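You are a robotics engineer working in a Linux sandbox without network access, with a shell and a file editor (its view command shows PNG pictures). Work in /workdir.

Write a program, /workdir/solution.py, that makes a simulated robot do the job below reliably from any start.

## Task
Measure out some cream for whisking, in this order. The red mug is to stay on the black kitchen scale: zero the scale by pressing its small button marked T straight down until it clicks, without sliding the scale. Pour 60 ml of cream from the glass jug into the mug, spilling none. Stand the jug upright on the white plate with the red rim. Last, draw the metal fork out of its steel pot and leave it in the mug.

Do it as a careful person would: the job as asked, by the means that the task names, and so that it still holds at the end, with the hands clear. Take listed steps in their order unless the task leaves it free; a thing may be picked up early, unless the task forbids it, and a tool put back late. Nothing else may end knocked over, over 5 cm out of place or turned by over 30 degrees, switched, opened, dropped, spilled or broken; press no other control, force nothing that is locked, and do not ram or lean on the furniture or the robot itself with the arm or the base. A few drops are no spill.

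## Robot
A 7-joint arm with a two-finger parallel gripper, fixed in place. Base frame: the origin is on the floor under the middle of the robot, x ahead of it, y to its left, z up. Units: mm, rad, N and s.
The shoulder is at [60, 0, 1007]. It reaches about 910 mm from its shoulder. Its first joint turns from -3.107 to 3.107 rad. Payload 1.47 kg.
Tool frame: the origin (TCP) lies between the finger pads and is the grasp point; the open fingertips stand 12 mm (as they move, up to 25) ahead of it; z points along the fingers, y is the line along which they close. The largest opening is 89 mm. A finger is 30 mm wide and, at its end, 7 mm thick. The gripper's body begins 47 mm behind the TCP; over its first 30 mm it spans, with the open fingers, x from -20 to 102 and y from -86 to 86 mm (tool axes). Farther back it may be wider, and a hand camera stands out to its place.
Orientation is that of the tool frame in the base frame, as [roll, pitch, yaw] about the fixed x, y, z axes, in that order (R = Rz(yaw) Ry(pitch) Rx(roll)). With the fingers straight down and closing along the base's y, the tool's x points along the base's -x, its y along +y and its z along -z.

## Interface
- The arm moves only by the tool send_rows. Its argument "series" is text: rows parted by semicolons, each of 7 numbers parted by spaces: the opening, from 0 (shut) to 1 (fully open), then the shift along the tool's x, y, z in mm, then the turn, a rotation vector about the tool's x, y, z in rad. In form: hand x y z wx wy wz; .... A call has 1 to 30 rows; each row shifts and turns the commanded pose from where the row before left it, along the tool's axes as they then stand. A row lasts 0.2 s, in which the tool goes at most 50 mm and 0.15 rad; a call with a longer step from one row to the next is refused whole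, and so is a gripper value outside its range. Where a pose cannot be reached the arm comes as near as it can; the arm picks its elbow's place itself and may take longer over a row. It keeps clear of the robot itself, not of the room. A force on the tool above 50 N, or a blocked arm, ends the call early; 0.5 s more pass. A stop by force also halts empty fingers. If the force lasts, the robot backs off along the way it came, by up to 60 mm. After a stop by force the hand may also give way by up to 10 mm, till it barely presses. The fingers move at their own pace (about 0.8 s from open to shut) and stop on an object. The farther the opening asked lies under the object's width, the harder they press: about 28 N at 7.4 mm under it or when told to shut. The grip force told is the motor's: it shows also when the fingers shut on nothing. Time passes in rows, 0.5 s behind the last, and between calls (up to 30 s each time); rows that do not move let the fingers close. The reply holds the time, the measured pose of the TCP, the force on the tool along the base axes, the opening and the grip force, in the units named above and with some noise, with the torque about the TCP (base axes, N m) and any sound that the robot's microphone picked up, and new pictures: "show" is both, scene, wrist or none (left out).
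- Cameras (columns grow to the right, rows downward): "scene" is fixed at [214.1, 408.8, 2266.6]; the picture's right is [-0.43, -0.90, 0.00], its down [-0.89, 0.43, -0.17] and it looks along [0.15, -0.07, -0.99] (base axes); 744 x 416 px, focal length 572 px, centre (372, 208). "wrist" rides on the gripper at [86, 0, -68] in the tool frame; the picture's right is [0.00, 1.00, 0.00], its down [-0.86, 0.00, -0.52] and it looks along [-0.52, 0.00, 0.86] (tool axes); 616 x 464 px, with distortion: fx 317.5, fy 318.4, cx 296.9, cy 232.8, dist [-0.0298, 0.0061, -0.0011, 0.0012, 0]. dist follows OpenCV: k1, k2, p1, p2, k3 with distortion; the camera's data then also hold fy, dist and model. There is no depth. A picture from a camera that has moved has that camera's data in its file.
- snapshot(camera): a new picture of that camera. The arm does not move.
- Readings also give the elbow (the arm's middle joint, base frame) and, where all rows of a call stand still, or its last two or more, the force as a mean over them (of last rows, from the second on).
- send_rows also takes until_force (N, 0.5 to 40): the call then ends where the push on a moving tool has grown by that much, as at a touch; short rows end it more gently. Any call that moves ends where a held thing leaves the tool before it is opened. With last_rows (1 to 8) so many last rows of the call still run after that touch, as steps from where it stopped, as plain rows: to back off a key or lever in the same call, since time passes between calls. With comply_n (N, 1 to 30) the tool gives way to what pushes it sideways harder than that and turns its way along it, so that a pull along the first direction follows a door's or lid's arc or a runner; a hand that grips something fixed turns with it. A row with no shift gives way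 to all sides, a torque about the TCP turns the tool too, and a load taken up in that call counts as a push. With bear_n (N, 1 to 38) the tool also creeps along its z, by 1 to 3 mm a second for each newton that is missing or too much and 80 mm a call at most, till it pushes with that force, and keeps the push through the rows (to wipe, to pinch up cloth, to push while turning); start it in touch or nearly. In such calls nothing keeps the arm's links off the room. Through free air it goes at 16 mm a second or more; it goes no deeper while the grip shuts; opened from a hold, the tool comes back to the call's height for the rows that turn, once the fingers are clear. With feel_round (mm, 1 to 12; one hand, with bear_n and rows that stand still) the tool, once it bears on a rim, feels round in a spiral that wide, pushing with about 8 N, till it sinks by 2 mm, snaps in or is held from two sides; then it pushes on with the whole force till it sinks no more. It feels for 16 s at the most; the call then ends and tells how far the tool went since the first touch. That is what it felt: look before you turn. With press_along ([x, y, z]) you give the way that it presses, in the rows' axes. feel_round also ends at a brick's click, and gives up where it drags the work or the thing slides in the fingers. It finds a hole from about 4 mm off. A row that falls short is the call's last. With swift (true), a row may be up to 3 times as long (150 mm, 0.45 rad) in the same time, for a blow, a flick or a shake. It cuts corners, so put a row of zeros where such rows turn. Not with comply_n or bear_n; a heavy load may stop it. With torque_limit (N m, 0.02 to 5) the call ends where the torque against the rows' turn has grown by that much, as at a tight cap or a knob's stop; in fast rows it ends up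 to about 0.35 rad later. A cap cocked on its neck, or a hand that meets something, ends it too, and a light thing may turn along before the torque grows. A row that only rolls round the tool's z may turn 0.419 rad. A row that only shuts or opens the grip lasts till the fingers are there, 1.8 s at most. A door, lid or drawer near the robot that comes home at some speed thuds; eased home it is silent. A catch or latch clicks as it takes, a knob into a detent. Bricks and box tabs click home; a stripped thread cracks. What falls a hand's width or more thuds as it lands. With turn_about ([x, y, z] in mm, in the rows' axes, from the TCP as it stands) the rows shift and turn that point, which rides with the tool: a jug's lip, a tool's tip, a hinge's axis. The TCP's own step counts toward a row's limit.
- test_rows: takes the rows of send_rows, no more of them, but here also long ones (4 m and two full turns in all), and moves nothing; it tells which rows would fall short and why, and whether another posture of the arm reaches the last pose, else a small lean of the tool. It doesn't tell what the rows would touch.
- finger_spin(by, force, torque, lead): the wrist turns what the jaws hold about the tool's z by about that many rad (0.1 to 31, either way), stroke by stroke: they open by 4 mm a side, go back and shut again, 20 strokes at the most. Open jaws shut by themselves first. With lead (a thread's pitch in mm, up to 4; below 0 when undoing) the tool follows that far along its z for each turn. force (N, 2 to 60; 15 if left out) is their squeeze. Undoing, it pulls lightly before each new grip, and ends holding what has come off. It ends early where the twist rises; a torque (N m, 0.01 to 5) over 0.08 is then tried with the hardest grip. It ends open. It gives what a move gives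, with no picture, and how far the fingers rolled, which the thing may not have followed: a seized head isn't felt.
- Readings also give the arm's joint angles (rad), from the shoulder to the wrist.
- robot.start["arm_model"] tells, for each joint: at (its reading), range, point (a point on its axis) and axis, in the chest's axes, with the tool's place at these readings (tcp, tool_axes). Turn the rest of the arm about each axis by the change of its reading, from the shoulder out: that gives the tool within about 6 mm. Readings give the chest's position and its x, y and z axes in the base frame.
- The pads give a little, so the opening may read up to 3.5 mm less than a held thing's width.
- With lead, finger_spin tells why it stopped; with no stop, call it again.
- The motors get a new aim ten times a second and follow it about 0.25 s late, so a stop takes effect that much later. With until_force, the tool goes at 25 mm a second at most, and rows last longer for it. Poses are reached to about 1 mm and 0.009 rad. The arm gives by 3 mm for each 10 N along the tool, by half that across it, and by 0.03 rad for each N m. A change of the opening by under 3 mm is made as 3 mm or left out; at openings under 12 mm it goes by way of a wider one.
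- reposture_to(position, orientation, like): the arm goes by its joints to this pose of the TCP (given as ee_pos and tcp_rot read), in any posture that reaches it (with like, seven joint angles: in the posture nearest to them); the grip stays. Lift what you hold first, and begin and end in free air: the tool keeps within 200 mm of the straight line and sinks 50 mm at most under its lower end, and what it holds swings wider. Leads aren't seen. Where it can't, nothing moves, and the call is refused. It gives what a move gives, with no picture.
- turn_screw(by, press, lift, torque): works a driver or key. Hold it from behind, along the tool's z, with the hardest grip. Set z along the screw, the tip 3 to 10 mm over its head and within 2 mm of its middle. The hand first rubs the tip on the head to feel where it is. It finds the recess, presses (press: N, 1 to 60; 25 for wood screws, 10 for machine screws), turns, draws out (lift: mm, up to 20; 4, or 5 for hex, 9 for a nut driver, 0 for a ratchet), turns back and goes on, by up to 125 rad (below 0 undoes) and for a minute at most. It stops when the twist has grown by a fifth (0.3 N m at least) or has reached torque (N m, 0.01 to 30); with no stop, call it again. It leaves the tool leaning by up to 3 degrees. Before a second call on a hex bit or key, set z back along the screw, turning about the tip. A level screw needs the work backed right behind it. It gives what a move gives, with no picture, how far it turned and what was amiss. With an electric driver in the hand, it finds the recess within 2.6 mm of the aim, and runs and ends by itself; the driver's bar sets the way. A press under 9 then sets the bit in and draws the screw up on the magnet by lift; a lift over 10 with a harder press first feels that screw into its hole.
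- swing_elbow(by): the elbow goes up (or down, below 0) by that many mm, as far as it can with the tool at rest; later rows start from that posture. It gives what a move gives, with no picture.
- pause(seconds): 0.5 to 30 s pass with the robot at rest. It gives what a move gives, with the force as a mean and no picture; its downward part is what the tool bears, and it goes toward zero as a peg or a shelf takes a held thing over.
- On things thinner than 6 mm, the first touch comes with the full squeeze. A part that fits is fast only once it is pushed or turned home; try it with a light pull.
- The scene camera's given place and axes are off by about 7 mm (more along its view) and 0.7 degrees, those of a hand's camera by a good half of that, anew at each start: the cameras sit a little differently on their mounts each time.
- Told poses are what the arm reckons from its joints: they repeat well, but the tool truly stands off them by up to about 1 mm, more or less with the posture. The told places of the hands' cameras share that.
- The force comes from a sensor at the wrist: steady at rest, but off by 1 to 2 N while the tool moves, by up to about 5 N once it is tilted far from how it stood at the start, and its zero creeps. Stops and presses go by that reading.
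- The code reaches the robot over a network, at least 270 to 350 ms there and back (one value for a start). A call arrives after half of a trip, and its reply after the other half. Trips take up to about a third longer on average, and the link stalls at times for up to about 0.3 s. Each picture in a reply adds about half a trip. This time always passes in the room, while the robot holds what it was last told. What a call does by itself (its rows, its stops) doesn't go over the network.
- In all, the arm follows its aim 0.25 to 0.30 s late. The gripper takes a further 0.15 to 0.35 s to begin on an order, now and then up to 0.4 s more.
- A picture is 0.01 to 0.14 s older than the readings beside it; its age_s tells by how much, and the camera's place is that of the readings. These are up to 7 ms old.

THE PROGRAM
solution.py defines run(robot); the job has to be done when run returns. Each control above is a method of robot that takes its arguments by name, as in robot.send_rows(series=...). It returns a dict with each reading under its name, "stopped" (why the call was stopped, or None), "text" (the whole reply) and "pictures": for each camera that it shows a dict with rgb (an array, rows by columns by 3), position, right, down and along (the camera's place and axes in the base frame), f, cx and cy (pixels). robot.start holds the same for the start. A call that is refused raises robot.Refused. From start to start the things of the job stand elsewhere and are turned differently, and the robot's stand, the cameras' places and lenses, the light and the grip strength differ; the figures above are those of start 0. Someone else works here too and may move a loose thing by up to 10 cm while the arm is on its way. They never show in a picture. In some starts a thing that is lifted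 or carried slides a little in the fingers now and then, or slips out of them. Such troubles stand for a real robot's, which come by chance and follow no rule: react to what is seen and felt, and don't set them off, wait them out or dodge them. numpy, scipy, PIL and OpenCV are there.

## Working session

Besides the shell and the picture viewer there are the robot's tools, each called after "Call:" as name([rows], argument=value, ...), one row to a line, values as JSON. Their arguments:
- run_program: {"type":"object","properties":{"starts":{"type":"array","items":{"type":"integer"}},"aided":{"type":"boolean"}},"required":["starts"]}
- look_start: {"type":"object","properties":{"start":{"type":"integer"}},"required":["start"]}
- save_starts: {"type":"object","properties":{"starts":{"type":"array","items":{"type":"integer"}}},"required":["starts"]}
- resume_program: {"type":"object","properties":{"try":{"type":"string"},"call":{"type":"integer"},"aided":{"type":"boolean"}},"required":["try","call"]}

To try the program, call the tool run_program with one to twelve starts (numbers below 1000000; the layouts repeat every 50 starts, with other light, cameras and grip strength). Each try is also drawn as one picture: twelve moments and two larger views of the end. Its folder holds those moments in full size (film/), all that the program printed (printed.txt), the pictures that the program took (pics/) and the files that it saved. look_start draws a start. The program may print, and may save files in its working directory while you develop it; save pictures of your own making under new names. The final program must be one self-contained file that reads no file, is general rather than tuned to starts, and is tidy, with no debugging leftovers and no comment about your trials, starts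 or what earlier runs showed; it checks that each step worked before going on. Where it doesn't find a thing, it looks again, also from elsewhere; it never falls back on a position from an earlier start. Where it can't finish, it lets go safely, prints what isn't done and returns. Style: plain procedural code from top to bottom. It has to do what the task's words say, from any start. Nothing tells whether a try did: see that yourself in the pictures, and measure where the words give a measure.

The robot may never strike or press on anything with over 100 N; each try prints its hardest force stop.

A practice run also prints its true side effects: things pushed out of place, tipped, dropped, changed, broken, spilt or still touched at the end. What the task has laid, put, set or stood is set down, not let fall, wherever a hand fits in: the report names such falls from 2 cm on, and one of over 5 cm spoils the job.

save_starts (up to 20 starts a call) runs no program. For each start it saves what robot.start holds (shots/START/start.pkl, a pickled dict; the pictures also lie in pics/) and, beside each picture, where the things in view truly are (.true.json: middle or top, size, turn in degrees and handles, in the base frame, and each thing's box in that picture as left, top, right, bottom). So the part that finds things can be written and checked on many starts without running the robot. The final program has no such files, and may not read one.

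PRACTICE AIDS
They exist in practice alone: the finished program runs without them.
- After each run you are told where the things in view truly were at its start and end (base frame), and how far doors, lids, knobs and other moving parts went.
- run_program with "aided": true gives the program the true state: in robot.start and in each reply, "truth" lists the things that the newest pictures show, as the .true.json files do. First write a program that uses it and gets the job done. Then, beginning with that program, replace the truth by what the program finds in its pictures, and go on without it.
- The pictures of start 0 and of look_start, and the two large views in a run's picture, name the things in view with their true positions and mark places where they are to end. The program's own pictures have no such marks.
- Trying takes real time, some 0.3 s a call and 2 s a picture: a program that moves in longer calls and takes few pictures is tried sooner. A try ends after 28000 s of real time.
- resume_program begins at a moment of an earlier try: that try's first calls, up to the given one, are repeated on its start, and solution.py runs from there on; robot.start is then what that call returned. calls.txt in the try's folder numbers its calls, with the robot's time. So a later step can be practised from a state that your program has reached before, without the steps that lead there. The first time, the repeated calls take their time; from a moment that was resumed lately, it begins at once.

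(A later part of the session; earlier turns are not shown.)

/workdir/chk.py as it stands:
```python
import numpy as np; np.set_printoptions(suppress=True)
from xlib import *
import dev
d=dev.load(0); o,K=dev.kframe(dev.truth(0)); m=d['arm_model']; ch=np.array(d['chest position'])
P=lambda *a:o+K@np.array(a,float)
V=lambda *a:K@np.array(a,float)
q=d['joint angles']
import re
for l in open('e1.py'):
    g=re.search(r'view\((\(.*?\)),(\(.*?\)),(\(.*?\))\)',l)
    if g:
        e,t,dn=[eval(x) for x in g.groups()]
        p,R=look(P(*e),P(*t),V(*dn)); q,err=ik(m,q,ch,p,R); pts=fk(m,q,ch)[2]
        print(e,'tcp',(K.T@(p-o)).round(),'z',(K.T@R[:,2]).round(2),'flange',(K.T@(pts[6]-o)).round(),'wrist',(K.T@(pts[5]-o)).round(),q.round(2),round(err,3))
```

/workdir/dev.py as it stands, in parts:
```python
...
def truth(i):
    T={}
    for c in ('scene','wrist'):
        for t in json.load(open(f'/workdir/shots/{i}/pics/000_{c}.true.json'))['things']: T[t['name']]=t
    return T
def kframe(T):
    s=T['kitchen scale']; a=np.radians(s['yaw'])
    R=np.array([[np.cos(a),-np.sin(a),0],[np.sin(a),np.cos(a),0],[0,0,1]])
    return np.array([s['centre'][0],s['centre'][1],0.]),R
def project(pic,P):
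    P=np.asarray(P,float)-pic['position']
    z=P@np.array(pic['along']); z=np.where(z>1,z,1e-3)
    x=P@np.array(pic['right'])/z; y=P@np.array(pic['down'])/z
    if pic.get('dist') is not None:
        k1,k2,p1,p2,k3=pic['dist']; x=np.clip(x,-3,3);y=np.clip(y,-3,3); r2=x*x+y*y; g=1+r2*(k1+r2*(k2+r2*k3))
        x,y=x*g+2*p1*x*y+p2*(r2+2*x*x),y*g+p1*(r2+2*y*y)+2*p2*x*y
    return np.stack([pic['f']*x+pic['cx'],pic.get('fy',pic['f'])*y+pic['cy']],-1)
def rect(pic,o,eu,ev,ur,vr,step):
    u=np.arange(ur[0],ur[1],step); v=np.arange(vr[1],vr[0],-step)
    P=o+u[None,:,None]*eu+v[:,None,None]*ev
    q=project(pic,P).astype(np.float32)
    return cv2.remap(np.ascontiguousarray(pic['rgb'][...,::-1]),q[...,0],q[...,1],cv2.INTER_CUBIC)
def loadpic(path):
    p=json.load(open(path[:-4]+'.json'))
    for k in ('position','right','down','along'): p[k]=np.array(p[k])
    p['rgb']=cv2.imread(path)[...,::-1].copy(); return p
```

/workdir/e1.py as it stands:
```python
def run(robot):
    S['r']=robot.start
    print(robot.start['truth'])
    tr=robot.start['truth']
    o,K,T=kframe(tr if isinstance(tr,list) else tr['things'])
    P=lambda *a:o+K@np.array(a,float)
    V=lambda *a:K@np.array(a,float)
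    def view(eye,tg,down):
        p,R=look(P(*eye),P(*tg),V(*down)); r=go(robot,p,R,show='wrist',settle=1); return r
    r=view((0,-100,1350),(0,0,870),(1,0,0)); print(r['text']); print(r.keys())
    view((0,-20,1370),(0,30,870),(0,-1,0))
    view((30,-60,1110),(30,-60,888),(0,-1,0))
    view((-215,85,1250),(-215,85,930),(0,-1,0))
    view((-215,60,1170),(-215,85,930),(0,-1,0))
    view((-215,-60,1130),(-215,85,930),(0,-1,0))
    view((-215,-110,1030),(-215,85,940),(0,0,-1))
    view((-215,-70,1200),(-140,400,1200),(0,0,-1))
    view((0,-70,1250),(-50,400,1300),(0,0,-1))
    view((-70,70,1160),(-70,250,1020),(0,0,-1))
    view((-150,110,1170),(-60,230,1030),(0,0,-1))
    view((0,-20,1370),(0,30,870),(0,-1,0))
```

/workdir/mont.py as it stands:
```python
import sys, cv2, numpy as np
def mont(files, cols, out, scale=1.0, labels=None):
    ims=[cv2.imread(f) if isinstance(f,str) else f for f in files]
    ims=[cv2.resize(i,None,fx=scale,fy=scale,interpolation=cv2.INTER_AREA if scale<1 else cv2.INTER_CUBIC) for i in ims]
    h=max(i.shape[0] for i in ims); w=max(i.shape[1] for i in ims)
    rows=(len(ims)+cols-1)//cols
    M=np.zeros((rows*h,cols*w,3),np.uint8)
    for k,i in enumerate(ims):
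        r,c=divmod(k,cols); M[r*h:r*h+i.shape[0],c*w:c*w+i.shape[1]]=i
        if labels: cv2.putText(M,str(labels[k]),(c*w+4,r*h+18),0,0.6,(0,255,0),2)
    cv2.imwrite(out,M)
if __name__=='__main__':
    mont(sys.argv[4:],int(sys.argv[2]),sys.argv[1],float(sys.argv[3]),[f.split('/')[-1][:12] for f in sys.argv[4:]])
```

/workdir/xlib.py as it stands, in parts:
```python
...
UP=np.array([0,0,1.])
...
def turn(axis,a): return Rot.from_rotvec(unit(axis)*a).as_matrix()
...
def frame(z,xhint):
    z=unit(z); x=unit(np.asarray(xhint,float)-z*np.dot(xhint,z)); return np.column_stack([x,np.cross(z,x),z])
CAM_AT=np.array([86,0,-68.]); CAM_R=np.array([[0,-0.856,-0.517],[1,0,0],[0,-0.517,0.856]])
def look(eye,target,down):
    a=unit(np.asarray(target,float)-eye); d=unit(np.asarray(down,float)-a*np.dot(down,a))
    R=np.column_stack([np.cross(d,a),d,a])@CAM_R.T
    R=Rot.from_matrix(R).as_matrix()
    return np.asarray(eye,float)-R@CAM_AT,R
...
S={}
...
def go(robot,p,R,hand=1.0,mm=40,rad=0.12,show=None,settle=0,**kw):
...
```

```bash
cd /workdir; python3 - <<'E'
s=open('e1.py').read()
s=s.replace("view((-215,-110,1030),(-215,85,940),(0,0,-1))","view((-215,-90,1080),(-215,85,900),(0,0,-1))\n    view((-215,-60,1200),(-215,85,930),(0,-1,0))\n    view((-140,-40,1200),(-140,400,1100),(-1,0,0))")
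s=s.replace("    view((-215,-70,1200),(-140,400,1200),(0,0,-1))\n    view((0,-70,1250),(-50,400,1300),(0,0,-1))\n","    view((0,-20,1350),(-60,400,1350),(-1,0,0))\n    view((0,-20,1350),(0,400,1100),(0,0,-1))\n")
s=s.replace("view((-70,70,1160),(-70,250,1020),(0,0,-1))","view((-70,110,1190),(-70,250,1000),(0,0,-1))").replace("view((-150,110,1170),(-60,230,1030),(0,0,-1))","view((-170,130,1190),(-60,230,1000),(0,0,-1))")
open('e1.py','w').write(s)
E
python3 chk.py; cat xlib.py e1.py > solution.py
```

```text
(0, -100, 1350) tcp [  38.  -79. 1249.] z [-0.52  0.17 -0.84] flange [ 116. -105. 1375.] wrist [ 150. -196. 1451.] [ 1.15 -0.25 -0.65  1.55  0.43  1.74 -1.82] 0.0
(0, -20, 1370) tcp [  -0.  -48. 1264.] z [-0.   0.6 -0.8] flange [   0. -138. 1384.] wrist [  -6. -257. 1416.] [ 0.61 -0.54  0.11  1.95  0.1   1.09 -0.07] 0.0
(30, -60, 1110) tcp [  30.  -98. 1007.] z [-0.    0.52 -0.86] flange [  30. -176. 1136.] wrist [  15. -290. 1180.] [ 0.64 -0.72  0.05  2.75  0.15  0.58 -0.2 ] 0.0
(-215, 85, 1250) tcp [-215.   47. 1147.] z [-0.    0.52 -0.86] flange [-215.  -31. 1276.] wrist [-176. -137. 1325.] [ 0.49 -0.09  0.73  1.8  -0.21  0.93  0.53] 0.001
(-215, 60, 1170) tcp [-215.   32. 1064.] z [ 0.   0.6 -0.8] flange [-215.  -58. 1183.] wrist [-169. -165. 1224.] [ 0.45 -0.18  0.77  2.15 -0.28  0.55  0.65] 0.0
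(-215, -60, 1130) tcp [-215.  -31. 1024.] z [-0.    0.92 -0.39] flange [-215. -169. 1083.] wrist [-142. -267. 1099.] [ 0.03 -0.87  1.17  2.69 -0.48 -0.27  1.27] 0.0
(-215, -90, 1080) tcp [-215.  -46.  980.] z [-0.    0.97 -0.25] flange [-215. -191. 1018.] wrist [-139. -287. 1035.] [-0.09 -1.24  1.44  2.8  -0.27 -0.51  1.47] 0.0
(-215, -60, 1200) tcp [-215.  -45. 1091.] z [ 0.    0.86 -0.51] flange [-215. -174. 1168.] wrist [-146. -274. 1190.] [ 0.61 -0.61  0.63  2.56 -0.66  0.19  1.14] 0.0
(-140, -40, 1200) tcp [-178.   60. 1177.] z [ 0.52  0.83 -0.19] flange [-256.  -65. 1206.] wrist [-252. -187. 1190.] [-0.37 -1.12  1.27  2.11 -0.04  0.41  2.56] 0.0
(0, -20, 1350) tcp [ -53.   76. 1350.] z [0.39 0.92 0.  ] flange [-111.  -62. 1350.] wrist [-101. -172. 1295.] [-0.42 -0.8   0.98  2.09 -0.13  0.    2.34] 0.0
(0, -20, 1350) tcp [   0.   49. 1264.] z [0.   1.   0.01] flange [   0. -101. 1263.] wrist [  73. -198. 1243.] [-0.71 -0.74  0.88  2.33 -0.85 -0.91  1.31] 0.0
(-70, 110, 1190) tcp [ -70.  140. 1085.] z [ 0.    0.92 -0.38] flange [ -70.    1. 1142.] wrist [   4.  -94. 1164.] [-0.95 -0.58  1.48  2.17 -0.96 -0.54  1.36] 0.001
(-170, 130, 1190) tcp [-146.  152. 1085.] z [ 0.69  0.63 -0.36] flange [-249.   58. 1139.] wrist [-265.  -59. 1174.] [-0.89 -0.78  1.83  1.67 -0.53  0.81  1.58] 0.001
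(0, -20, 1370) tcp [  -0.  -48. 1264.] z [-0.   0.6 -0.8] flange [   0. -138. 1384.] wrist [  -2. -257. 1416.] [ 0.71 -0.54  0.05  1.95  0.05  1.09 -0.03] 0.0
```

Call:
run_program(starts=[0], aided=true)

```text
start 0: the program ran to its end; ended at 38 s after 14 calls; force stops 0; side effects: none; picture: runs/003_start0/film.png
truly, at the start (base frame, mm): kitchen scale tare button middle [374.0, 240.0, 889.0], slid to -0.0 (shut 0.0, open 2.0); cream jug middle [313.0, 547.0, 935.0], turned -37.0 degrees; mug middle [422.0, 365.0, 934.0], turned 45.0 degrees; dessert plate middle [621.0, 225.0, 882.0], turned -1.0 degrees; fork middle [516.0, 578.0, 964.0], turned -101.0 degrees; kitchen scale middle [396.0, 339.0, 879.0], turned -45.0 degrees
truly, at the end (base frame, mm): kitchen scale tare button middle [374.0, 240.0, 889.0], slid to -0.0 (shut 0.0, open 2.0); cream jug middle [313.0, 547.0, 935.0], turned -37.0 degrees; mug middle [422.0, 365.0, 934.0], turned 45.0 degrees; dessert plate middle [621.0, 225.0, 882.0], turned -1.0 degrees; fork middle [516.0, 578.0, 964.0], turned -101.0 degrees; kitchen scale middle [396.0, 339.0, 879.0], turned -45.0 degrees; wooden spoon middle [597.0, 478.0, 1028.0], turned -16.0 degrees; wooden spatula middle [603.0, 518.0, 1029.0], turned 65.0 degrees; utensil pot middle [587.0, 488.0, 955.0], turned -45.0 degrees
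truly, parts that move: kitchen scale tare button slides from 0 (shut) to 2 (open) mm: -0 at the start, -0 to -0 on the way, -0 at the end
 1.1]
wrist_torque: [-0.07, -0.07, 0.0]
gripper_width: 88.7
gripper_force: 0.0
joint angles: [1.108, -0.236, -0.627, 1.541, 0.45, 1.756, -1.826]
elbow: [74.9, -38.1, 1301.8]
joints allow a turn about the tool's z of: [4.887, -2.443]
chest position: [-0.1, -0.0, 1007.1]
chest axes: [[1.0, 0.0, 0.0], [0.0, 1.0, 0.0], [0.0, 0.0, 1.0]]
dict_keys(['stopped', 'text', 'time_s', 'ee_pos', 'tcp_rot', 'force', 'wrist_torque', 'gripper_width', 'gripper_force', 'joint angles', 'elbow', "joints allow a turn about the tool's z of", 'chest position', 'chest axes', 'truth', 'pictures'])
go t=6.7 err [0.1 0.7 0.5] [-0.001 -0.005 -0.004] F [0.4, 0.0, -0.4] T [0.01, 0.03, 0.01] w 88.7 q [ 0.61 -0.55  0.12  1.95  0.1   1.09 -0.07]
go t=9.4 err [-0.5  0.2 -1.3] [-0.    -0.     0.001] F [0.1, -0.1, -0.2] T [0.02, 0.01, 0.0] w 88.7 q [ 0.64 -0.72  0.06  2.75  0.17  0.57 -0.21]
go t=12.3 err [0.4 0.1 1.1] [0.001 0.001 0.   ] F [0.0, -0.2, -0.3] T [0.04, 0.0, 0.01] w 88.7 q [ 0.52 -0.09  0.71  1.79 -0.21  0.93  0.53]
go t=14.1 err [-0.6 -0.5 -0.6] [ 0.002 -0.004  0.001] F [0.2, -0.2, -0.3] T [0.03, 0.01, 0.01] w 88.7 q [ 0.5  -0.18  0.72  2.16 -0.3   0.55  0.67]
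go t=16.9 err [0.4 0.2 0.8] [-0.002  0.001  0.002] F [0.0, 0.1, -0.6] T [0.04, -0.05, -0.05] w 88.7 q [ 0.52 -0.42  0.74  2.49 -1.84  0.27  2.29]
go t=18.6 err [0.2 0.8 0.5] [ 0.006  0.001 -0.   ] F [0.2, 0.2, -0.8] T [0.08, -0.07, -0.04] w 88.7 q [ 0.6  -0.34  0.84  2.61 -2.13  0.61  2.68]
go t=20.5 err [ 0.3  0.1 -0.9] [-0.006 -0.     0.001] F [0.1, -0.1, -0.8] T [0.08, -0.06, -0.01] w 88.7 q [ 0.87 -0.51  0.4   2.51 -1.    0.32  1.37]
go t=24.2 err [-20.7 -10.1 -17.2] [-0.272 -0.082  0.192] F [0.0, 0.2, -1.9] T [0.08, -0.25, -0.09] w 88.7 q [ 0.16 -0.44  1.08  2.17 -1.29  0.67  3.06]
go t=25.5 err [-117.3   65.6 -184.2] [-0.439  0.023  0.024] F [0.0, 0.4, -2.0] T [0.09, -0.26, -0.11] w 88.7 q [ 0.17 -0.45  1.06  2.17 -1.3   0.66  3.06]
go t=29.0 err [ 0.2 -0.3 -0.2] [ 0.003 -0.003  0.   ] F [-0.1, 0.3, -1.0] T [0.1, -0.09, -0.09] w 88.7 q [ 0.92 -0.42 -0.13  2.1  -3.    0.12  2.95]
go t=31.4 err [-0.4 -0.2 -0.7] [ 0.     0.003 -0.004] F [0.3, -0.1, -1.0] T [0.08, -0.07, 0.0] w 88.7 q [ 0.98  0.04 -0.16  1.95 -2.3   0.05  2.32]
go t=34.1 err [-0.5 -0.8  1.3] [-0.002 -0.001  0.006] F [0.5, 0.3, -2.2] T [-0.03, -0.28, -0.09] w 88.7 q [ 1.29  0.37  0.06  1.61 -1.32  1.28  1.9 ]
go t=37.2 err [-0.4 -0.7 -1. ] [ 0.008  0.001 -0.   ] F [0.5, -0.3, -0.5] T [0.04, 0.03, 0.03] w 88.7 q [ 1.37 -0.6  -0.35  1.95 -0.36  1.13  0.28]
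```

```bash
cd /workdir; ls runs/003_start0 runs/003_start0/pics; head -c 1500 runs/003_start0/printed.txt; cat runs/003_start0/calls.txt | cut -c1-200; python3 -c "
from mont import mont
import glob
f=sorted(glob.glob('runs/003_start0/pics/*wrist.png'))
print(f)
mont(f[2:8],3,'tmp/a.png',1,[x[-13:-10] for x in f[2:8]])
mont(f[8:14],3,'tmp/b.png',1,[x[-13:-10] for x in f[8:14]])
"
```

```text
runs/003_start0:
calls.txt
film
film.png
pics
printed.txt
solution.py

runs/003_start0/pics:
000_scene.json
000_scene.png
000_wrist.json
000_wrist.png
001_wrist.json
001_wrist.png
002_wrist.json
002_wrist.png
004_wrist.json
004_wrist.png
005_wrist.json
005_wrist.png
007_wrist.json
007_wrist.png
008_wrist.json
008_wrist.png
009_wrist.json
009_wrist.png
011_wrist.json
011_wrist.png
012_wrist.json
012_wrist.png
014_wrist.json
014_wrist.png
015_wrist.json
015_wrist.png
016_wrist.json
016_wrist.png
018_wrist.json
018_wrist.png
019_wrist.json
019_wrist.png
[{'name': 'kitchen scale tare button', 'centre': [374.0, 240.0, 889.0], 'handles': [[374.0, 240.0, 891.0]], 'moves': 'slides', 'axis': [0.0, 0.0, -1.0], 'now': -0.0, 'shut_open': [0.0, 2.0]}, {'name': 'cream jug', 'centre': [313.0, 547.0, 935.0], 'size': [141.0, 96.0, 130.0], 'yaw': -37.0, 'tilt': 0, 'foot_top_z': [870.0, 1000.0]}, {'name': 'mug', 'centre': [422.0, 365.0, 934.0], 'size': [120.0, 78.0, 92.0], 'yaw': 45.0, 'tilt': 0, 'foot_top_z': [888.0, 980.0]}, {'name': 'dessert plate', 'centre': [621.0, 225.0, 882.0], 'size': [196.0, 186.0, 25.0], 'yaw': -1.0, 'tilt': 0, 'foot_top_z': [870.0, 895.0]}, {'name': 'fork', 'centre': [516.0, 578.0, 964.0], 'size': [195.0, 24.0, 6.0], 'yaw': -101.0, 'tilt': 118, 'foot_top_z': [877.0, 1052.0]}, {'name': 'kitchen scale', 'centre': [396.0, 339.0, 879.0], 'size': [170.0, 220.0, 18.0], 'yaw': -45.0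, 'tilt': 0, 'foot_top_z': [870.0, 888.0]}]
go t=2.6 err [-0.3 -0.2  0.4] [-0.     0.007  0.001] F [-0.3, -0.2, 1.1] T [-0.07, -0.07, 0.0] w 88.7 q [ 1.11 -0.24 -0.63  1.54  0.45  1.76 -1.83]
time_s: 2.6
ee_pos: [367.0, 255.7, 1249.9]
tcp_rot: [2.908, -0.536, 2.477]
force: [-0.3, -0.2, 1.1]
wrist_torque: [-0.07, -0.07, 0.0]
gripper_width: 88.7
gripper_force: 0.0
joint angles: [1.108, -0.236, -0.627, 1.541, 0.45, 1.756, -1.826]
elbow: [74.9, -38.1, 1301.8]
joints allow a turn about the tool's z of: [4.887, -2.443]
chest position: [-0.1, -0.0, 1007.1]
chest axes: [[1.0, 0.0, 0.0], [0.0, 1.0, 0.0], [0.0, 0.0, 1.0]]
dict_keys(['stopped', 'text', 1 2.6 s send_rows
2 6.7 s send_rows
3 9.4 s send_rows
4 12.3 s send_rows
5 14.1 s send_rows
6 16.9 s send_rows
7 18.6 s send_rows
8 20.5 s send_rows
9 24.2 s send_rows
10 25.5 s send_rows
11 29.0 s send_rows
12 31.4 s send_rows
13 34.1 s send_rows
14 37.2 s send_rows
['runs/003_start0/pics/000_wrist.png', 'runs/003_start0/pics/001_wrist.png', 'runs/003_start0/pics/002_wrist.png', 'runs/003_start0/pics/004_wrist.png', 'runs/003_start0/pics/005_wrist.png', 'runs/003_start0/pics/007_wrist.png', 'runs/003_start0/pics/008_wrist.png', 'runs/003_start0/pics/009_wrist.png', 'runs/003_start0/pics/011_wrist.png', 'runs/003_start0/pics/012_wrist.png', 'runs/003_start0/pics/014_wrist.png', 'runs/003_start0/pics/015_wrist.png', 'runs/003_start0/pics/016_wrist.png', 'runs/003_start0/pics/018_wrist.png', 'runs/003_start0/pics/019_wrist.png']
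```

View /workdir/tmp/a.png

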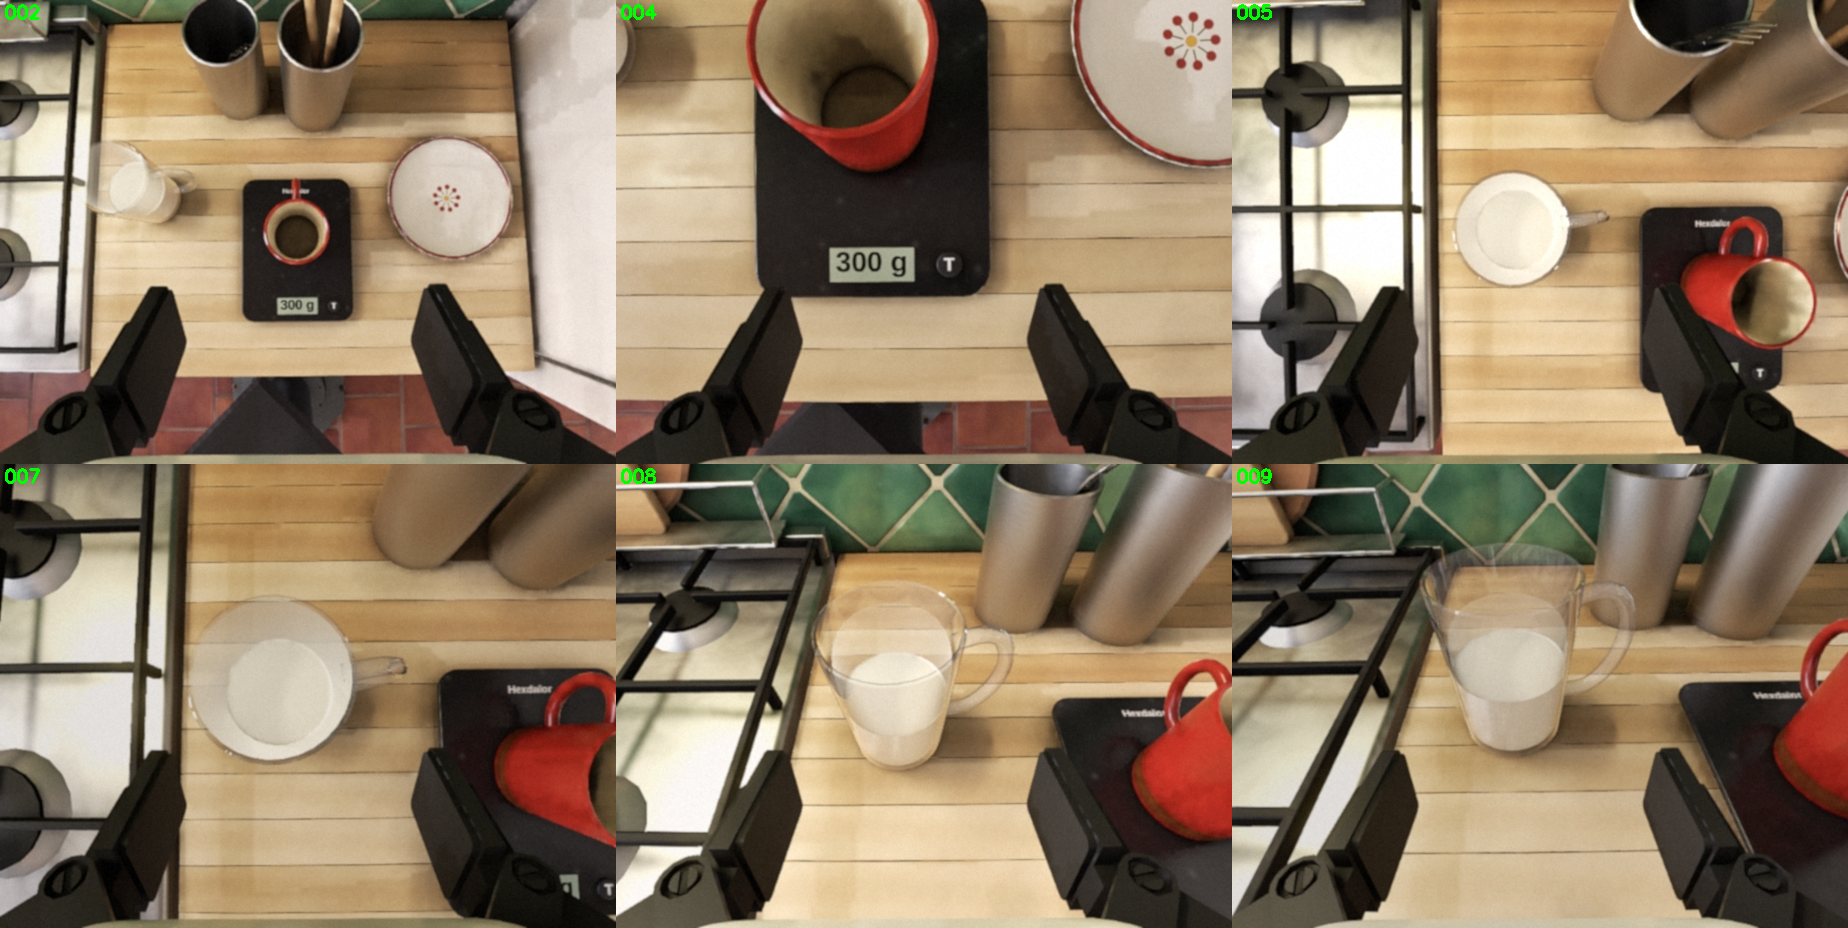

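View /workdir/tmp/b.png

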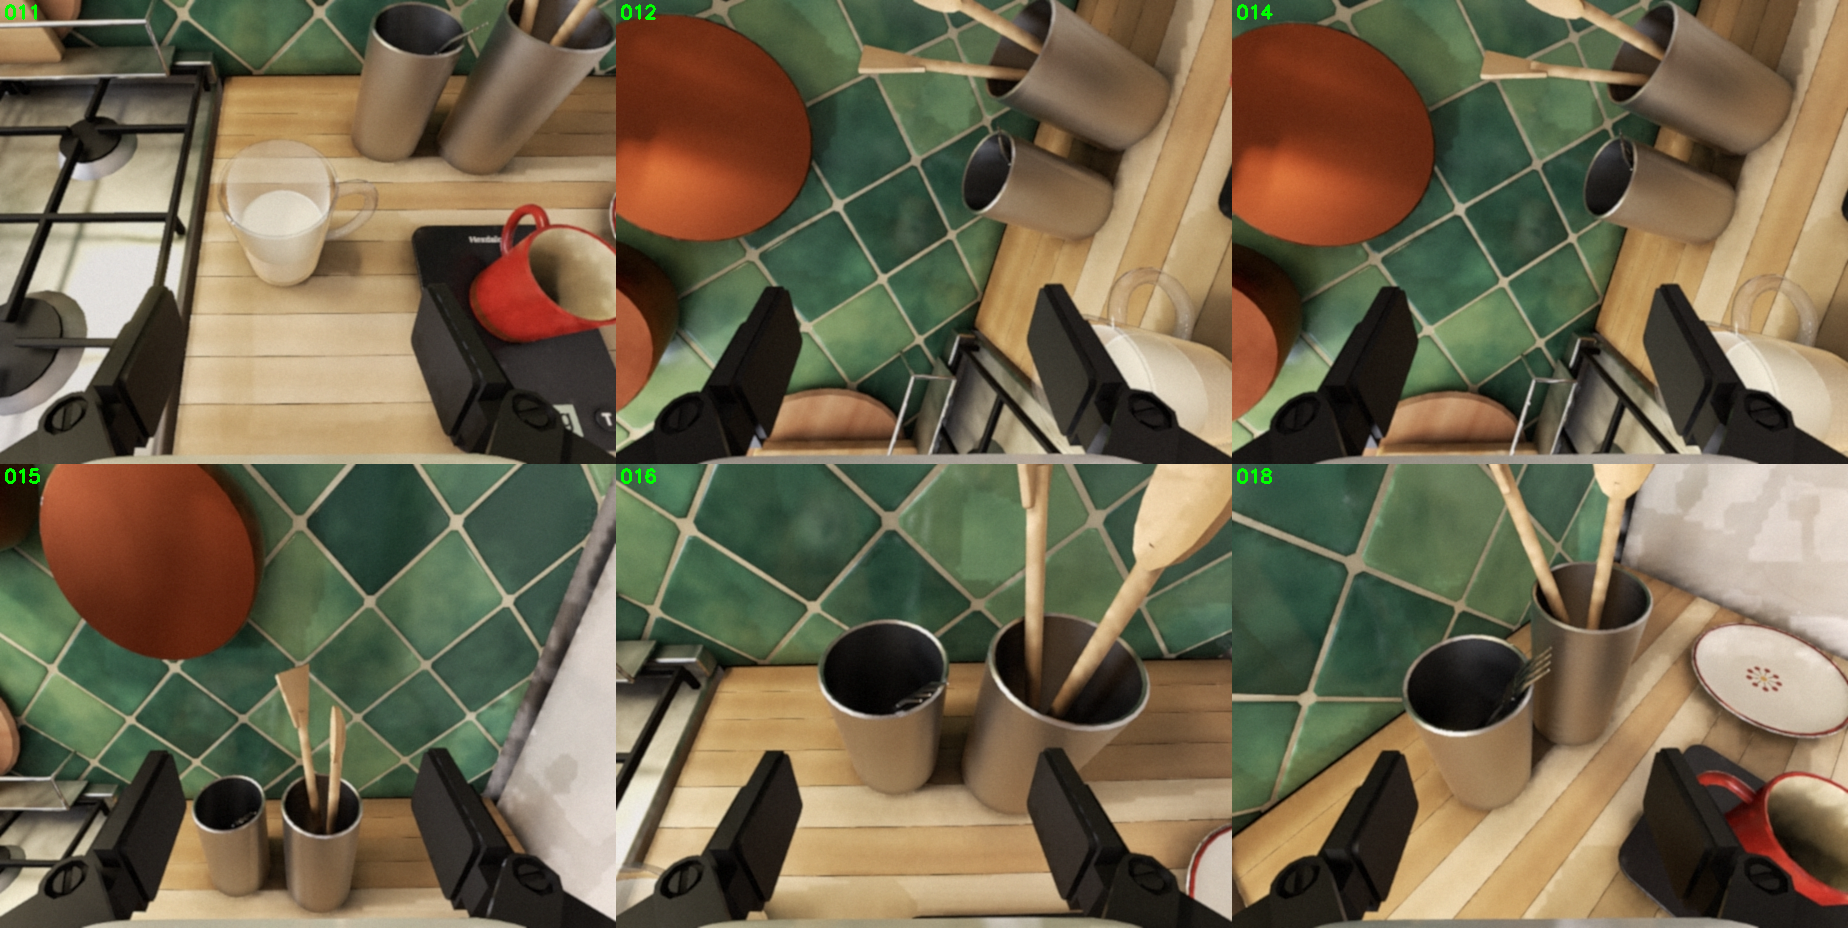

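```bash
cd /workdir; cat > m1.py <<'E'
from dev import *
from mont import mont
o,K=kframe(truth(0))
a=np.radians(-37); h=np.array([np.cos(a),np.sin(a),0]); c=np.array([313,547,870.])-h*22.5
ims=[]
for n in ('008','009'):
    p=loadpic(f'runs/003_start0/pics/{n}_wrist.png')
    im=rect(p,c,h,np.array([0,0,1.]),(-70,110),(-20,160),0.3)
    for u in range(-60,110,10):
        for v in range(0,160,10): cv2.circle(im,(int((u+70)/.3),int((160-v)/.3)),2 if u%50==0 or v%50==0 else 1,(255,0,0),-1)
    ims.append(im)
p=loadpic(f'runs/003_start0/pics/005_wrist.png')
im=rect(p,c+[0,0,130],h,np.cross([0,0,1.],h),(-70,110),(-90,90),0.3)
for u in range(-60,110,10):
    for v in range(-80,90,10): cv2.circle(im,(int((u+70)/.3),int((90-v)/.3)),2 if u%50==0 or v%50==0 else 1,(255,0,0),-1)
ims.append(im)
mont(ims,3,'tmp/a.png')
ims=[]
for n in ('002','005','008','011','016','018'):
    p=loadpic(f'runs/003_start0/pics/{n}_wrist.png')
    a=np.radians(-101);t=np.radians(28); d=np.array([np.cos(a)*np.sin(t),np.sin(a)*np.sin(t),np.cos(t)])
    q=project(p,np.array([516,578,964.])+d*60).astype(int)
    im=cv2.copyMakeBorder(p['rgb'][...,::-1],100,100,100,100,0)[q[1]+50:q[1]+150,q[0]+50:q[0]+150]
    im=(255*(cv2.resize(im,None,fx=4,fy=4,interpolation=cv2.INTER_CUBIC)/255)**0.6).astype(np.uint8)
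    for s in (0,60,97):
        qq=(project(p,np.array([516,578,964.])+d*s)-q+50)*4; cv2.circle(im,tuple(qq.astype(int)),2,(0,255,0),-1)
    ims.append(im)
mont(ims,3,'tmp/b.png')
E
python3 m1.py
```

```text
(no output)
```

View /workdir/tmp/a.png

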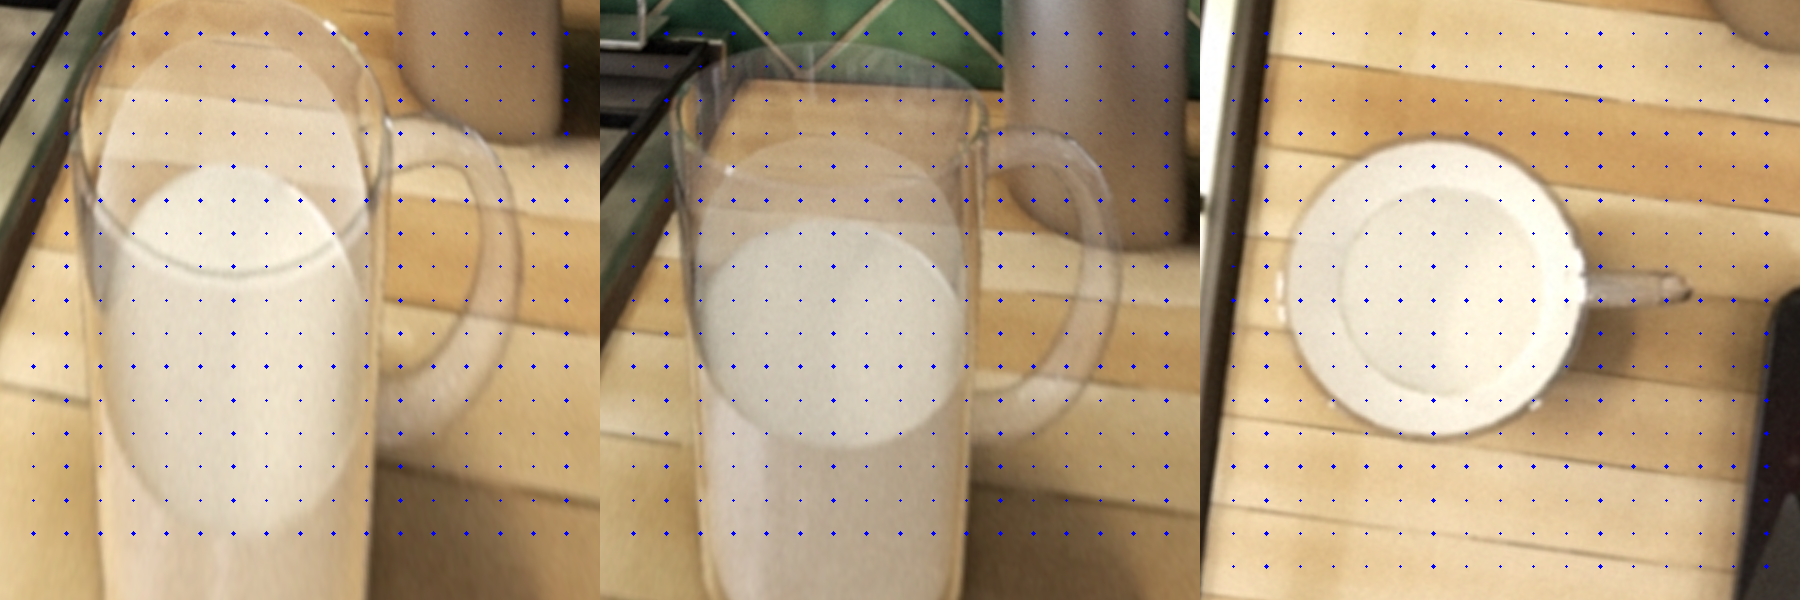

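View /workdir/tmp/b.png

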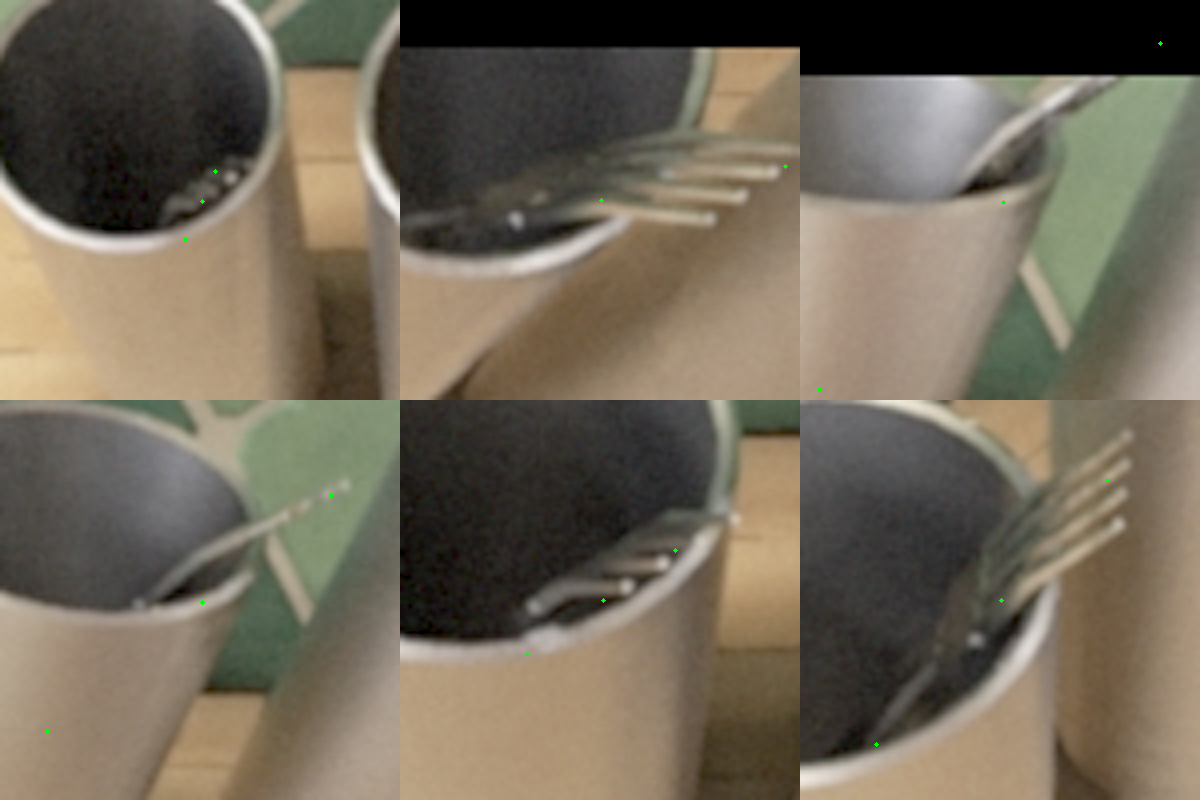

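```bash
cd /workdir; cat > vis.py <<'E'
from xlib import *
np.set_printoptions(suppress=True,precision=2)
mug=np.array([0,18,888.])
disp=np.array([[u,v,888.] for u in np.linspace(-28,15,6) for v in (-92,-85,-78)])
def test(phi,psi,th,gx=-70,gz=100):
    d=np.array([np.cos(psi),np.sin(psi),0]); side=np.cross(UP,d)
    J=turn(side,th)@np.column_stack([d,side,UP])
    lip=mug+[0,0,92+15]-d*15
    o=lip-J@[45,0,130]
    z=np.array([np.sin(phi),0,-np.cos(phi)]); x=np.array([np.cos(phi),0,np.sin(phi)])
    R=J@frame(z,x); p=o+J@[gx,0,gz]
    c=p+R@CAM_AT; C=R@CAM_R
    q=(disp-c)@C; px=317*q[:,:2]/q[:,2:]+[297,233]
    infov=((px>8)&(px<[608,440])).all()
    t=np.linspace(0,1,100)[:,None,None]; pts=c+t*(disp-c)
    j=(pts-o)@J; r=np.hypot(j[...,0],j[...,1])
    dj=np.maximum(r-(40+6*j[...,2]/130),np.maximum(j[...,2]-130,-j[...,2])).min()
    m=pts-mug; dm=np.maximum(np.hypot(m[...,0],m[...,1])-41,m[...,2]-92).min()
    return infov,dj,dm,px.mean(0),q[:,2].mean()
for phi in (30,45,60,75):
    for psi in (-30,-15,0,15,30,45):
        print(phi,psi,' | '.join('%d %4.0f %3.0f (%3.0f,%4.0f) %3.0f'%(a,b,c,*d,e) for a,b,c,d,e in (test(*np.radians([phi,psi,th])) for th in (55,65,75))))
E
python3 vis.py
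```

```text
30 -30 0   25   9 (669,-579)  79 | 0   32  11 (818,-907)  58 | 0   39  14 (1188,-1700)  37
30 -15 0   17   9 (619,-359) 101 | 0   23  10 (700,-523)  81 | 0   30  10 (842,-792)  62
30 0 0   10   9 (565,-210) 123 | 0   15   8 (610,-308) 106 | 0   21   8 (679,-444)  88
30 15 0    3   9 (513,-109) 145 | 0    7   7 (539,-178) 130 | 0   12   4 (576,-266) 113
30 30 0   -6   9 (464, -41) 165 | 0   -1   5 (478, -96) 152 | 0    5   2 (499,-164) 137
30 45 0  -14   9 (417,   5) 182 | 0   -8   4 (425, -44) 171 | 0   -2  -0 (437,-103) 157
45 -30 0   24  11 (504,-210) 142 | 0   31  14 (540,-302) 121 | 0   39  18 (593,-427)  99
45 -15 0   16  12 (500,-125) 158 | 0   22  14 (526,-190) 141 | 0   29  15 (562,-272) 122
45 0 0    8  13 (483, -52) 176 | 0   13  12 (500,-101) 162 | 0   19  11 (523,-160) 145
45 15 0   -0  13 (458,   7) 194 | 0    4  12 (468, -34) 182 | 0   10   9 (483, -81) 168
45 30 1   -8  14 (428,  52) 209 | 0   -4  10 (433,  15) 201 | 0    2   6 (442, -26) 190
45 45 1  -18  15 (395,  85) 223 | 1  -12   9 (397,  50) 217 | 0   -7   4 (402,  12) 207
60 -30 0   21  12 (443, -49) 201 | 0   29  15 (457, -97) 182 | 0   38  19 (478,-153) 162
60 -15 0   13  14 (448,  -0) 212 | 0   19  15 (459, -39) 197 | 0   26  17 (475, -82) 181
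60 0 1    5  15 (443,  46) 224 | 0   10  15 (450,  14) 213 | 0   16  15 (461, -22) 200
60 15 1   -3  18 (429,  88) 236 | 1    1  15 (433,  59) 229 | 0    7  13 (439,  27) 219
60 30 1  -12  20 (408, 122) 247 | 1   -8  15 (409,  95) 243 | 1   -3  11 (413,  65) 236
60 45 1  -20  21 (382, 149) 255 | 1  -17  15 (382, 122) 255 | 1  -12  10 (384,  93) 251
75 -30 1   16  12 (412,  51) 254 | 0   24  16 (420,  19) 239 | 0   33  20 (430, -16) 221
75 -15 1    8  14 (421,  85) 259 | 1   15  16 (426,  58) 248 | 0   22  18 (434,  28) 234
75 0 1    1  18 (421, 120) 264 | 1    6  18 (424,  95) 257 | 1   11  18 (429,  69) 248
75 15 1   -5  22 (412, 152) 269 | 1   -3  19 (413, 129) 267 | 1    2  17 (416, 105) 262
75 30 1  -10  26 (397, 181) 274 | 1  -11  21 (396, 159) 276 | 1   -7  16 (397, 135) 274
75 45 1  -19  28 (375, 205) 278 | 1  -21  21 (374, 182) 283 | 1  -17  15 (373, 158) 285
```

```bash
cd /workdir; cat > e2.py <<'E'
def jugstate(r):
    for t in r.get('truth',[]):
        if t['name']=='cream jug': print('   JUG',{k:v for k,v in t.items() if k not in('name','size')})
def run(robot):
    S['r']=robot.start
    o,K,T=kframe(robot.start['truth'])
    P=lambda *a:o+K@np.array(a,float)
    V=lambda *a:K@np.array(a,float)
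    p,R=look(P(0,-20,1370),P(0,30,870),V(0,-1,0)); go(robot,p,R,show='wrist',settle=1)
    b=np.array(T['kitchen scale tare button']['handles'][0]); R=frame(-UP,V(-1,0.3,0))
    go(robot,b+[0,0,150],R,0,show='wrist')
    go(robot,b+[0,0,35],R,0,settle=2,show='wrist')
    r=go(robot,b+[0,0,15],R,0,mm=1.5,until_force=5,show='wrist'); print(r['text'])
    r=go(robot,b+[0,0,150],R,0); print(r['text'])
    p,R=look(P(-20,-60,1150),P(0,-60,888),V(0,-1,0)); go(robot,p,R,0.45,show='wrist',settle=1)
    j=T['cream jug']; a=np.radians(j['yaw']); d=-np.array([np.cos(a),np.sin(a),0]); c=np.array(j['centre'])+d*23.5; c[2]=870
    J=np.column_stack([d,np.cross(UP,d),UP]); phi=np.radians(75)
    G=frame([np.sin(phi),0,-np.cos(phi)],[np.cos(phi),0,np.sin(phi)]); g=np.array([-77,0,110.])
    def put(c,J,hand,back=0,**k): return go(robot,c+J@(g-G[:,2]*back),J@G,hand,**k)
    put(c+[0,0,120],J,0.45,60,show='wrist')
    put(c,J,0.45,60,show='wrist')
    put(c,J,0.45,0,mm=10,show='wrist',settle=2)
    r=put(c,J,0,0,show='wrist',settle=6); jugstate(r); print(r['text'])
    r=put(c+[0,0,15],J,0,mm=3,show='wrist',settle=3); jugstate(r)
    r=robot.pause(seconds=3); print(r['text'])
    r=put(c+[0,0,60],J,0,mm=10,show='wrist',settle=3); jugstate(r)
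    mug=P(0,18,980)
    def pour(th,h,inn,**k):
        Jt=K@turn([0,1,0],np.radians(th)); lip=mug+[0,0,h]-K[:,0]*inn
        r=put(lip-Jt@[45,0,130],Jt,0,show='wrist',**k); jugstate(r); return r
    pour(0,80,65,mm=15,rad=0.06)
    pour(20,55,45,mm=15,rad=0.06)
    pour(40,30,25,mm=15,rad=0.06)
    for th in range(48,72,2):
        r=pour(th,18,15,mm=10,rad=0.02,settle=5)
        if th==64: print(r['text'])
    pour(40,30,25,mm=15,rad=0.06)
    pour(20,55,45,mm=15,rad=0.06)
    pour(0,80,65,mm=15,rad=0.06)
E
cat xlib.py e2.py > solution.py
```

```text
(no output)
```

Call:
run_program(starts=[7], aided=true)

```text
start 7: the program ran to its end; ended at 84 s after 31 calls; force stops 0; side effects: cream jug is still touched; picture: runs/004_start7/film.png
truly, at the start (base frame, mm): kitchen scale tare button middle [374.0, 240.0, 889.0], slid to -0.0 (shut 0.0, open 2.0); cream jug middle [246.0, 552.0, 935.0], turned -175.0 degrees; mug middle [422.0, 366.0, 934.0], turned 45.0 degrees; dessert plate middle [554.0, 149.0, 882.0], turned 59.0 degrees; fork middle [516.0, 578.0, 964.0], turned -101.0 degrees; kitchen scale middle [396.0, 339.0, 879.0], turned -45.0 degrees
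truly, at the end (base frame, mm): kitchen scale tare button middle [374.0, 240.0, 889.0], slid to -0.0 (shut 0.0, open 2.0); cream jug middle [295.0, 466.0, 985.0], turned 135.0 degrees; mug middle [425.0, 363.0, 934.0], turned 46.0 degrees; dessert plate middle [554.0, 149.0, 882.0], turned 59.0 degrees; fork middle [516.0, 578.0, 964.0], turned -101.0 degrees; kitchen scale middle [396.0, 339.0, 879.0], turned -45.0 degrees; utensil pot middle [516.0, 587.0, 945.0], turned -45.0 degrees; wooden spoon middle [597.0, 478.0, 1028.0], turned -16.0 degrees; utensil pot middle [587.0, 488.0, 955.0], turned -45.0 degrees; wooden spatula middle [603.0, 518.0, 1029.0], turned 65.0 degrees; copper saucepan middle [544.0, 686.0, 1422.0], turned -135.0 degrees
truly, parts that move: kitchen scale tare button slides from 0 (shut) to 2 (open) mm: -0 at the start, -0 to 1.4 on the way, -0 at the end
135.0, 'tilt': 48, 'foot_top_z': [925.0, 1117.0]}
go t=66.7 err [ 0.4  0.2 -0.5] [ 0.001 -0.004  0.001] F [0.0, 0.2, -5.9] T [-0.03, -0.01, 0.0] w 12.0 q [ 0.61  0.16  0.52  1.5  -0.3   1.57  1.92]
   JUG {'centre': [343.0, 418.0, 1023.0], 'yaw': 135.0, 'tilt': 48, 'foot_top_z': [927.0, 1119.0]}
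go t=69.1 err [-0.5 -0.5  0.2] [-0.004  0.001  0.001] F [-0.3, -0.1, -5.8] T [-0.01, -0.05, 0.01] w 12.0 q [ 0.6   0.15  0.51  1.5  -0.26  1.58  1.9 ]
   JUG {'centre': [344.0, 415.0, 1026.0], 'yaw': 135.0, 'tilt': 48, 'foot_top_z': [930.0, 1122.0]}
time_s: 69.1
ee_pos: [347.1, 412.4, 1099.1]
tcp_rot: [3.138, -0.194, -0.784]
force: [-0.3, -0.1, -5.8]
mean force: [-0.16, -0.02, -5.86]
wrist_torque: [-0.01, -0.05, 0.01]
gripper_width: 12.0
gripper_force: 20.7
joint angles: [0.597, 0.152, 0.51, 1.499, -0.257, 1.576, 1.895]
elbow: [119.8, 72.0, 1290.0]
joints allow a turn about the tool's z of: [1.047, -5.411]
chest position: [0.3, 0.1, 1007.2]
chest axes: [[1.0, 0.0, -0.0001], [0.0, 1.0, -0.0001], [0.0001, 0.0001, 1.0]]
go t=71.4 err [-0.2  0.6  0.2] [0.002 0.003 0.001] F [0.1, -0.2, -6.0] T [0.01, 0.0, 0.0] w 12.0 q [ 0.57  0.14  0.5   1.5  -0.22  1.56  1.87]
   JUG {'centre': [345.0, 416.0, 1028.0], 'yaw': 135.0, 'tilt': 50, 'foot_top_z': [932.0, 1124.0]}
go t=73.8 err [ 0.3 -0.1  0.1] [ 0.001 -0.001 -0.003] F [-0.1, 0.0, -5.8] T [-0.03, -0.05, 0.01] w 12.0 q [ 0.56  0.13  0.49  1.51 -0.18  1.55  1.84]
   JUG {'centre': [347.0, 414.0, 1031.0], 'yaw': 135.0, 'tilt': 52, 'foot_top_z': [935.0, 1126.0]}
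go t=76.2 err [ 0.1 -0.3 -0.2] [ 0.004 -0.004 -0.001] F [-0.2, -0.2, -5.9] T [-0.02, -0.06, 0.01] w 12.0 q [ 0.54  0.11  0.48  1.52 -0.14  1.54  1.81]
   JUG {'centre': [348.0, 413.0, 1033.0], 'yaw': 135.0, 'tilt': 53, 'foot_top_z': [937.0, 1128.0]}
go t=79.0 err [-0.4  0.2  0.7] [0.004 0.003 0.   ] F [0.5, 0.2, -6.1] T [0.09, 0.16, -0.02] w 12.0 q [ 0.85  0.38  0.6   1.37 -0.7   1.83  2.19]
   JUG {'centre': [329.0, 432.0, 1004.0], 'yaw': 135.0, 'tilt': 32, 'foot_top_z': [912.0, 1097.0]}
go t=81.2 err [-0.2 -0.9 -0.7] [-0.009  0.005 -0.005] F [0.1, 0.3, -7.1] T [-0.01, 0.03, -0.03] w 12.0 q [ 1.15  0.63  0.52  1.16 -0.99  2.12  2.26]
   JUG {'centre': [307.0, 451.0, 995.0], 'yaw': 135.0, 'tilt': 31, 'foot_top_z': [902.0, 1087.0]}
go t=83.3 err [ 0.1  0.3 -0.6] [ 0.001 -0.005  0.002] F [0.2, 0.4, -6.6] T [0.03, 0.01, 0.0] w 12.0 q [ 1.36  0.85  0.38  1.03 -1.22  2.3   2.22]
   JUG {'centre': [295.0, 467.0, 985.0], 'yaw': 135.0, 'tilt': 31, 'foot_top_z': [892.0, 1077.0]}
```

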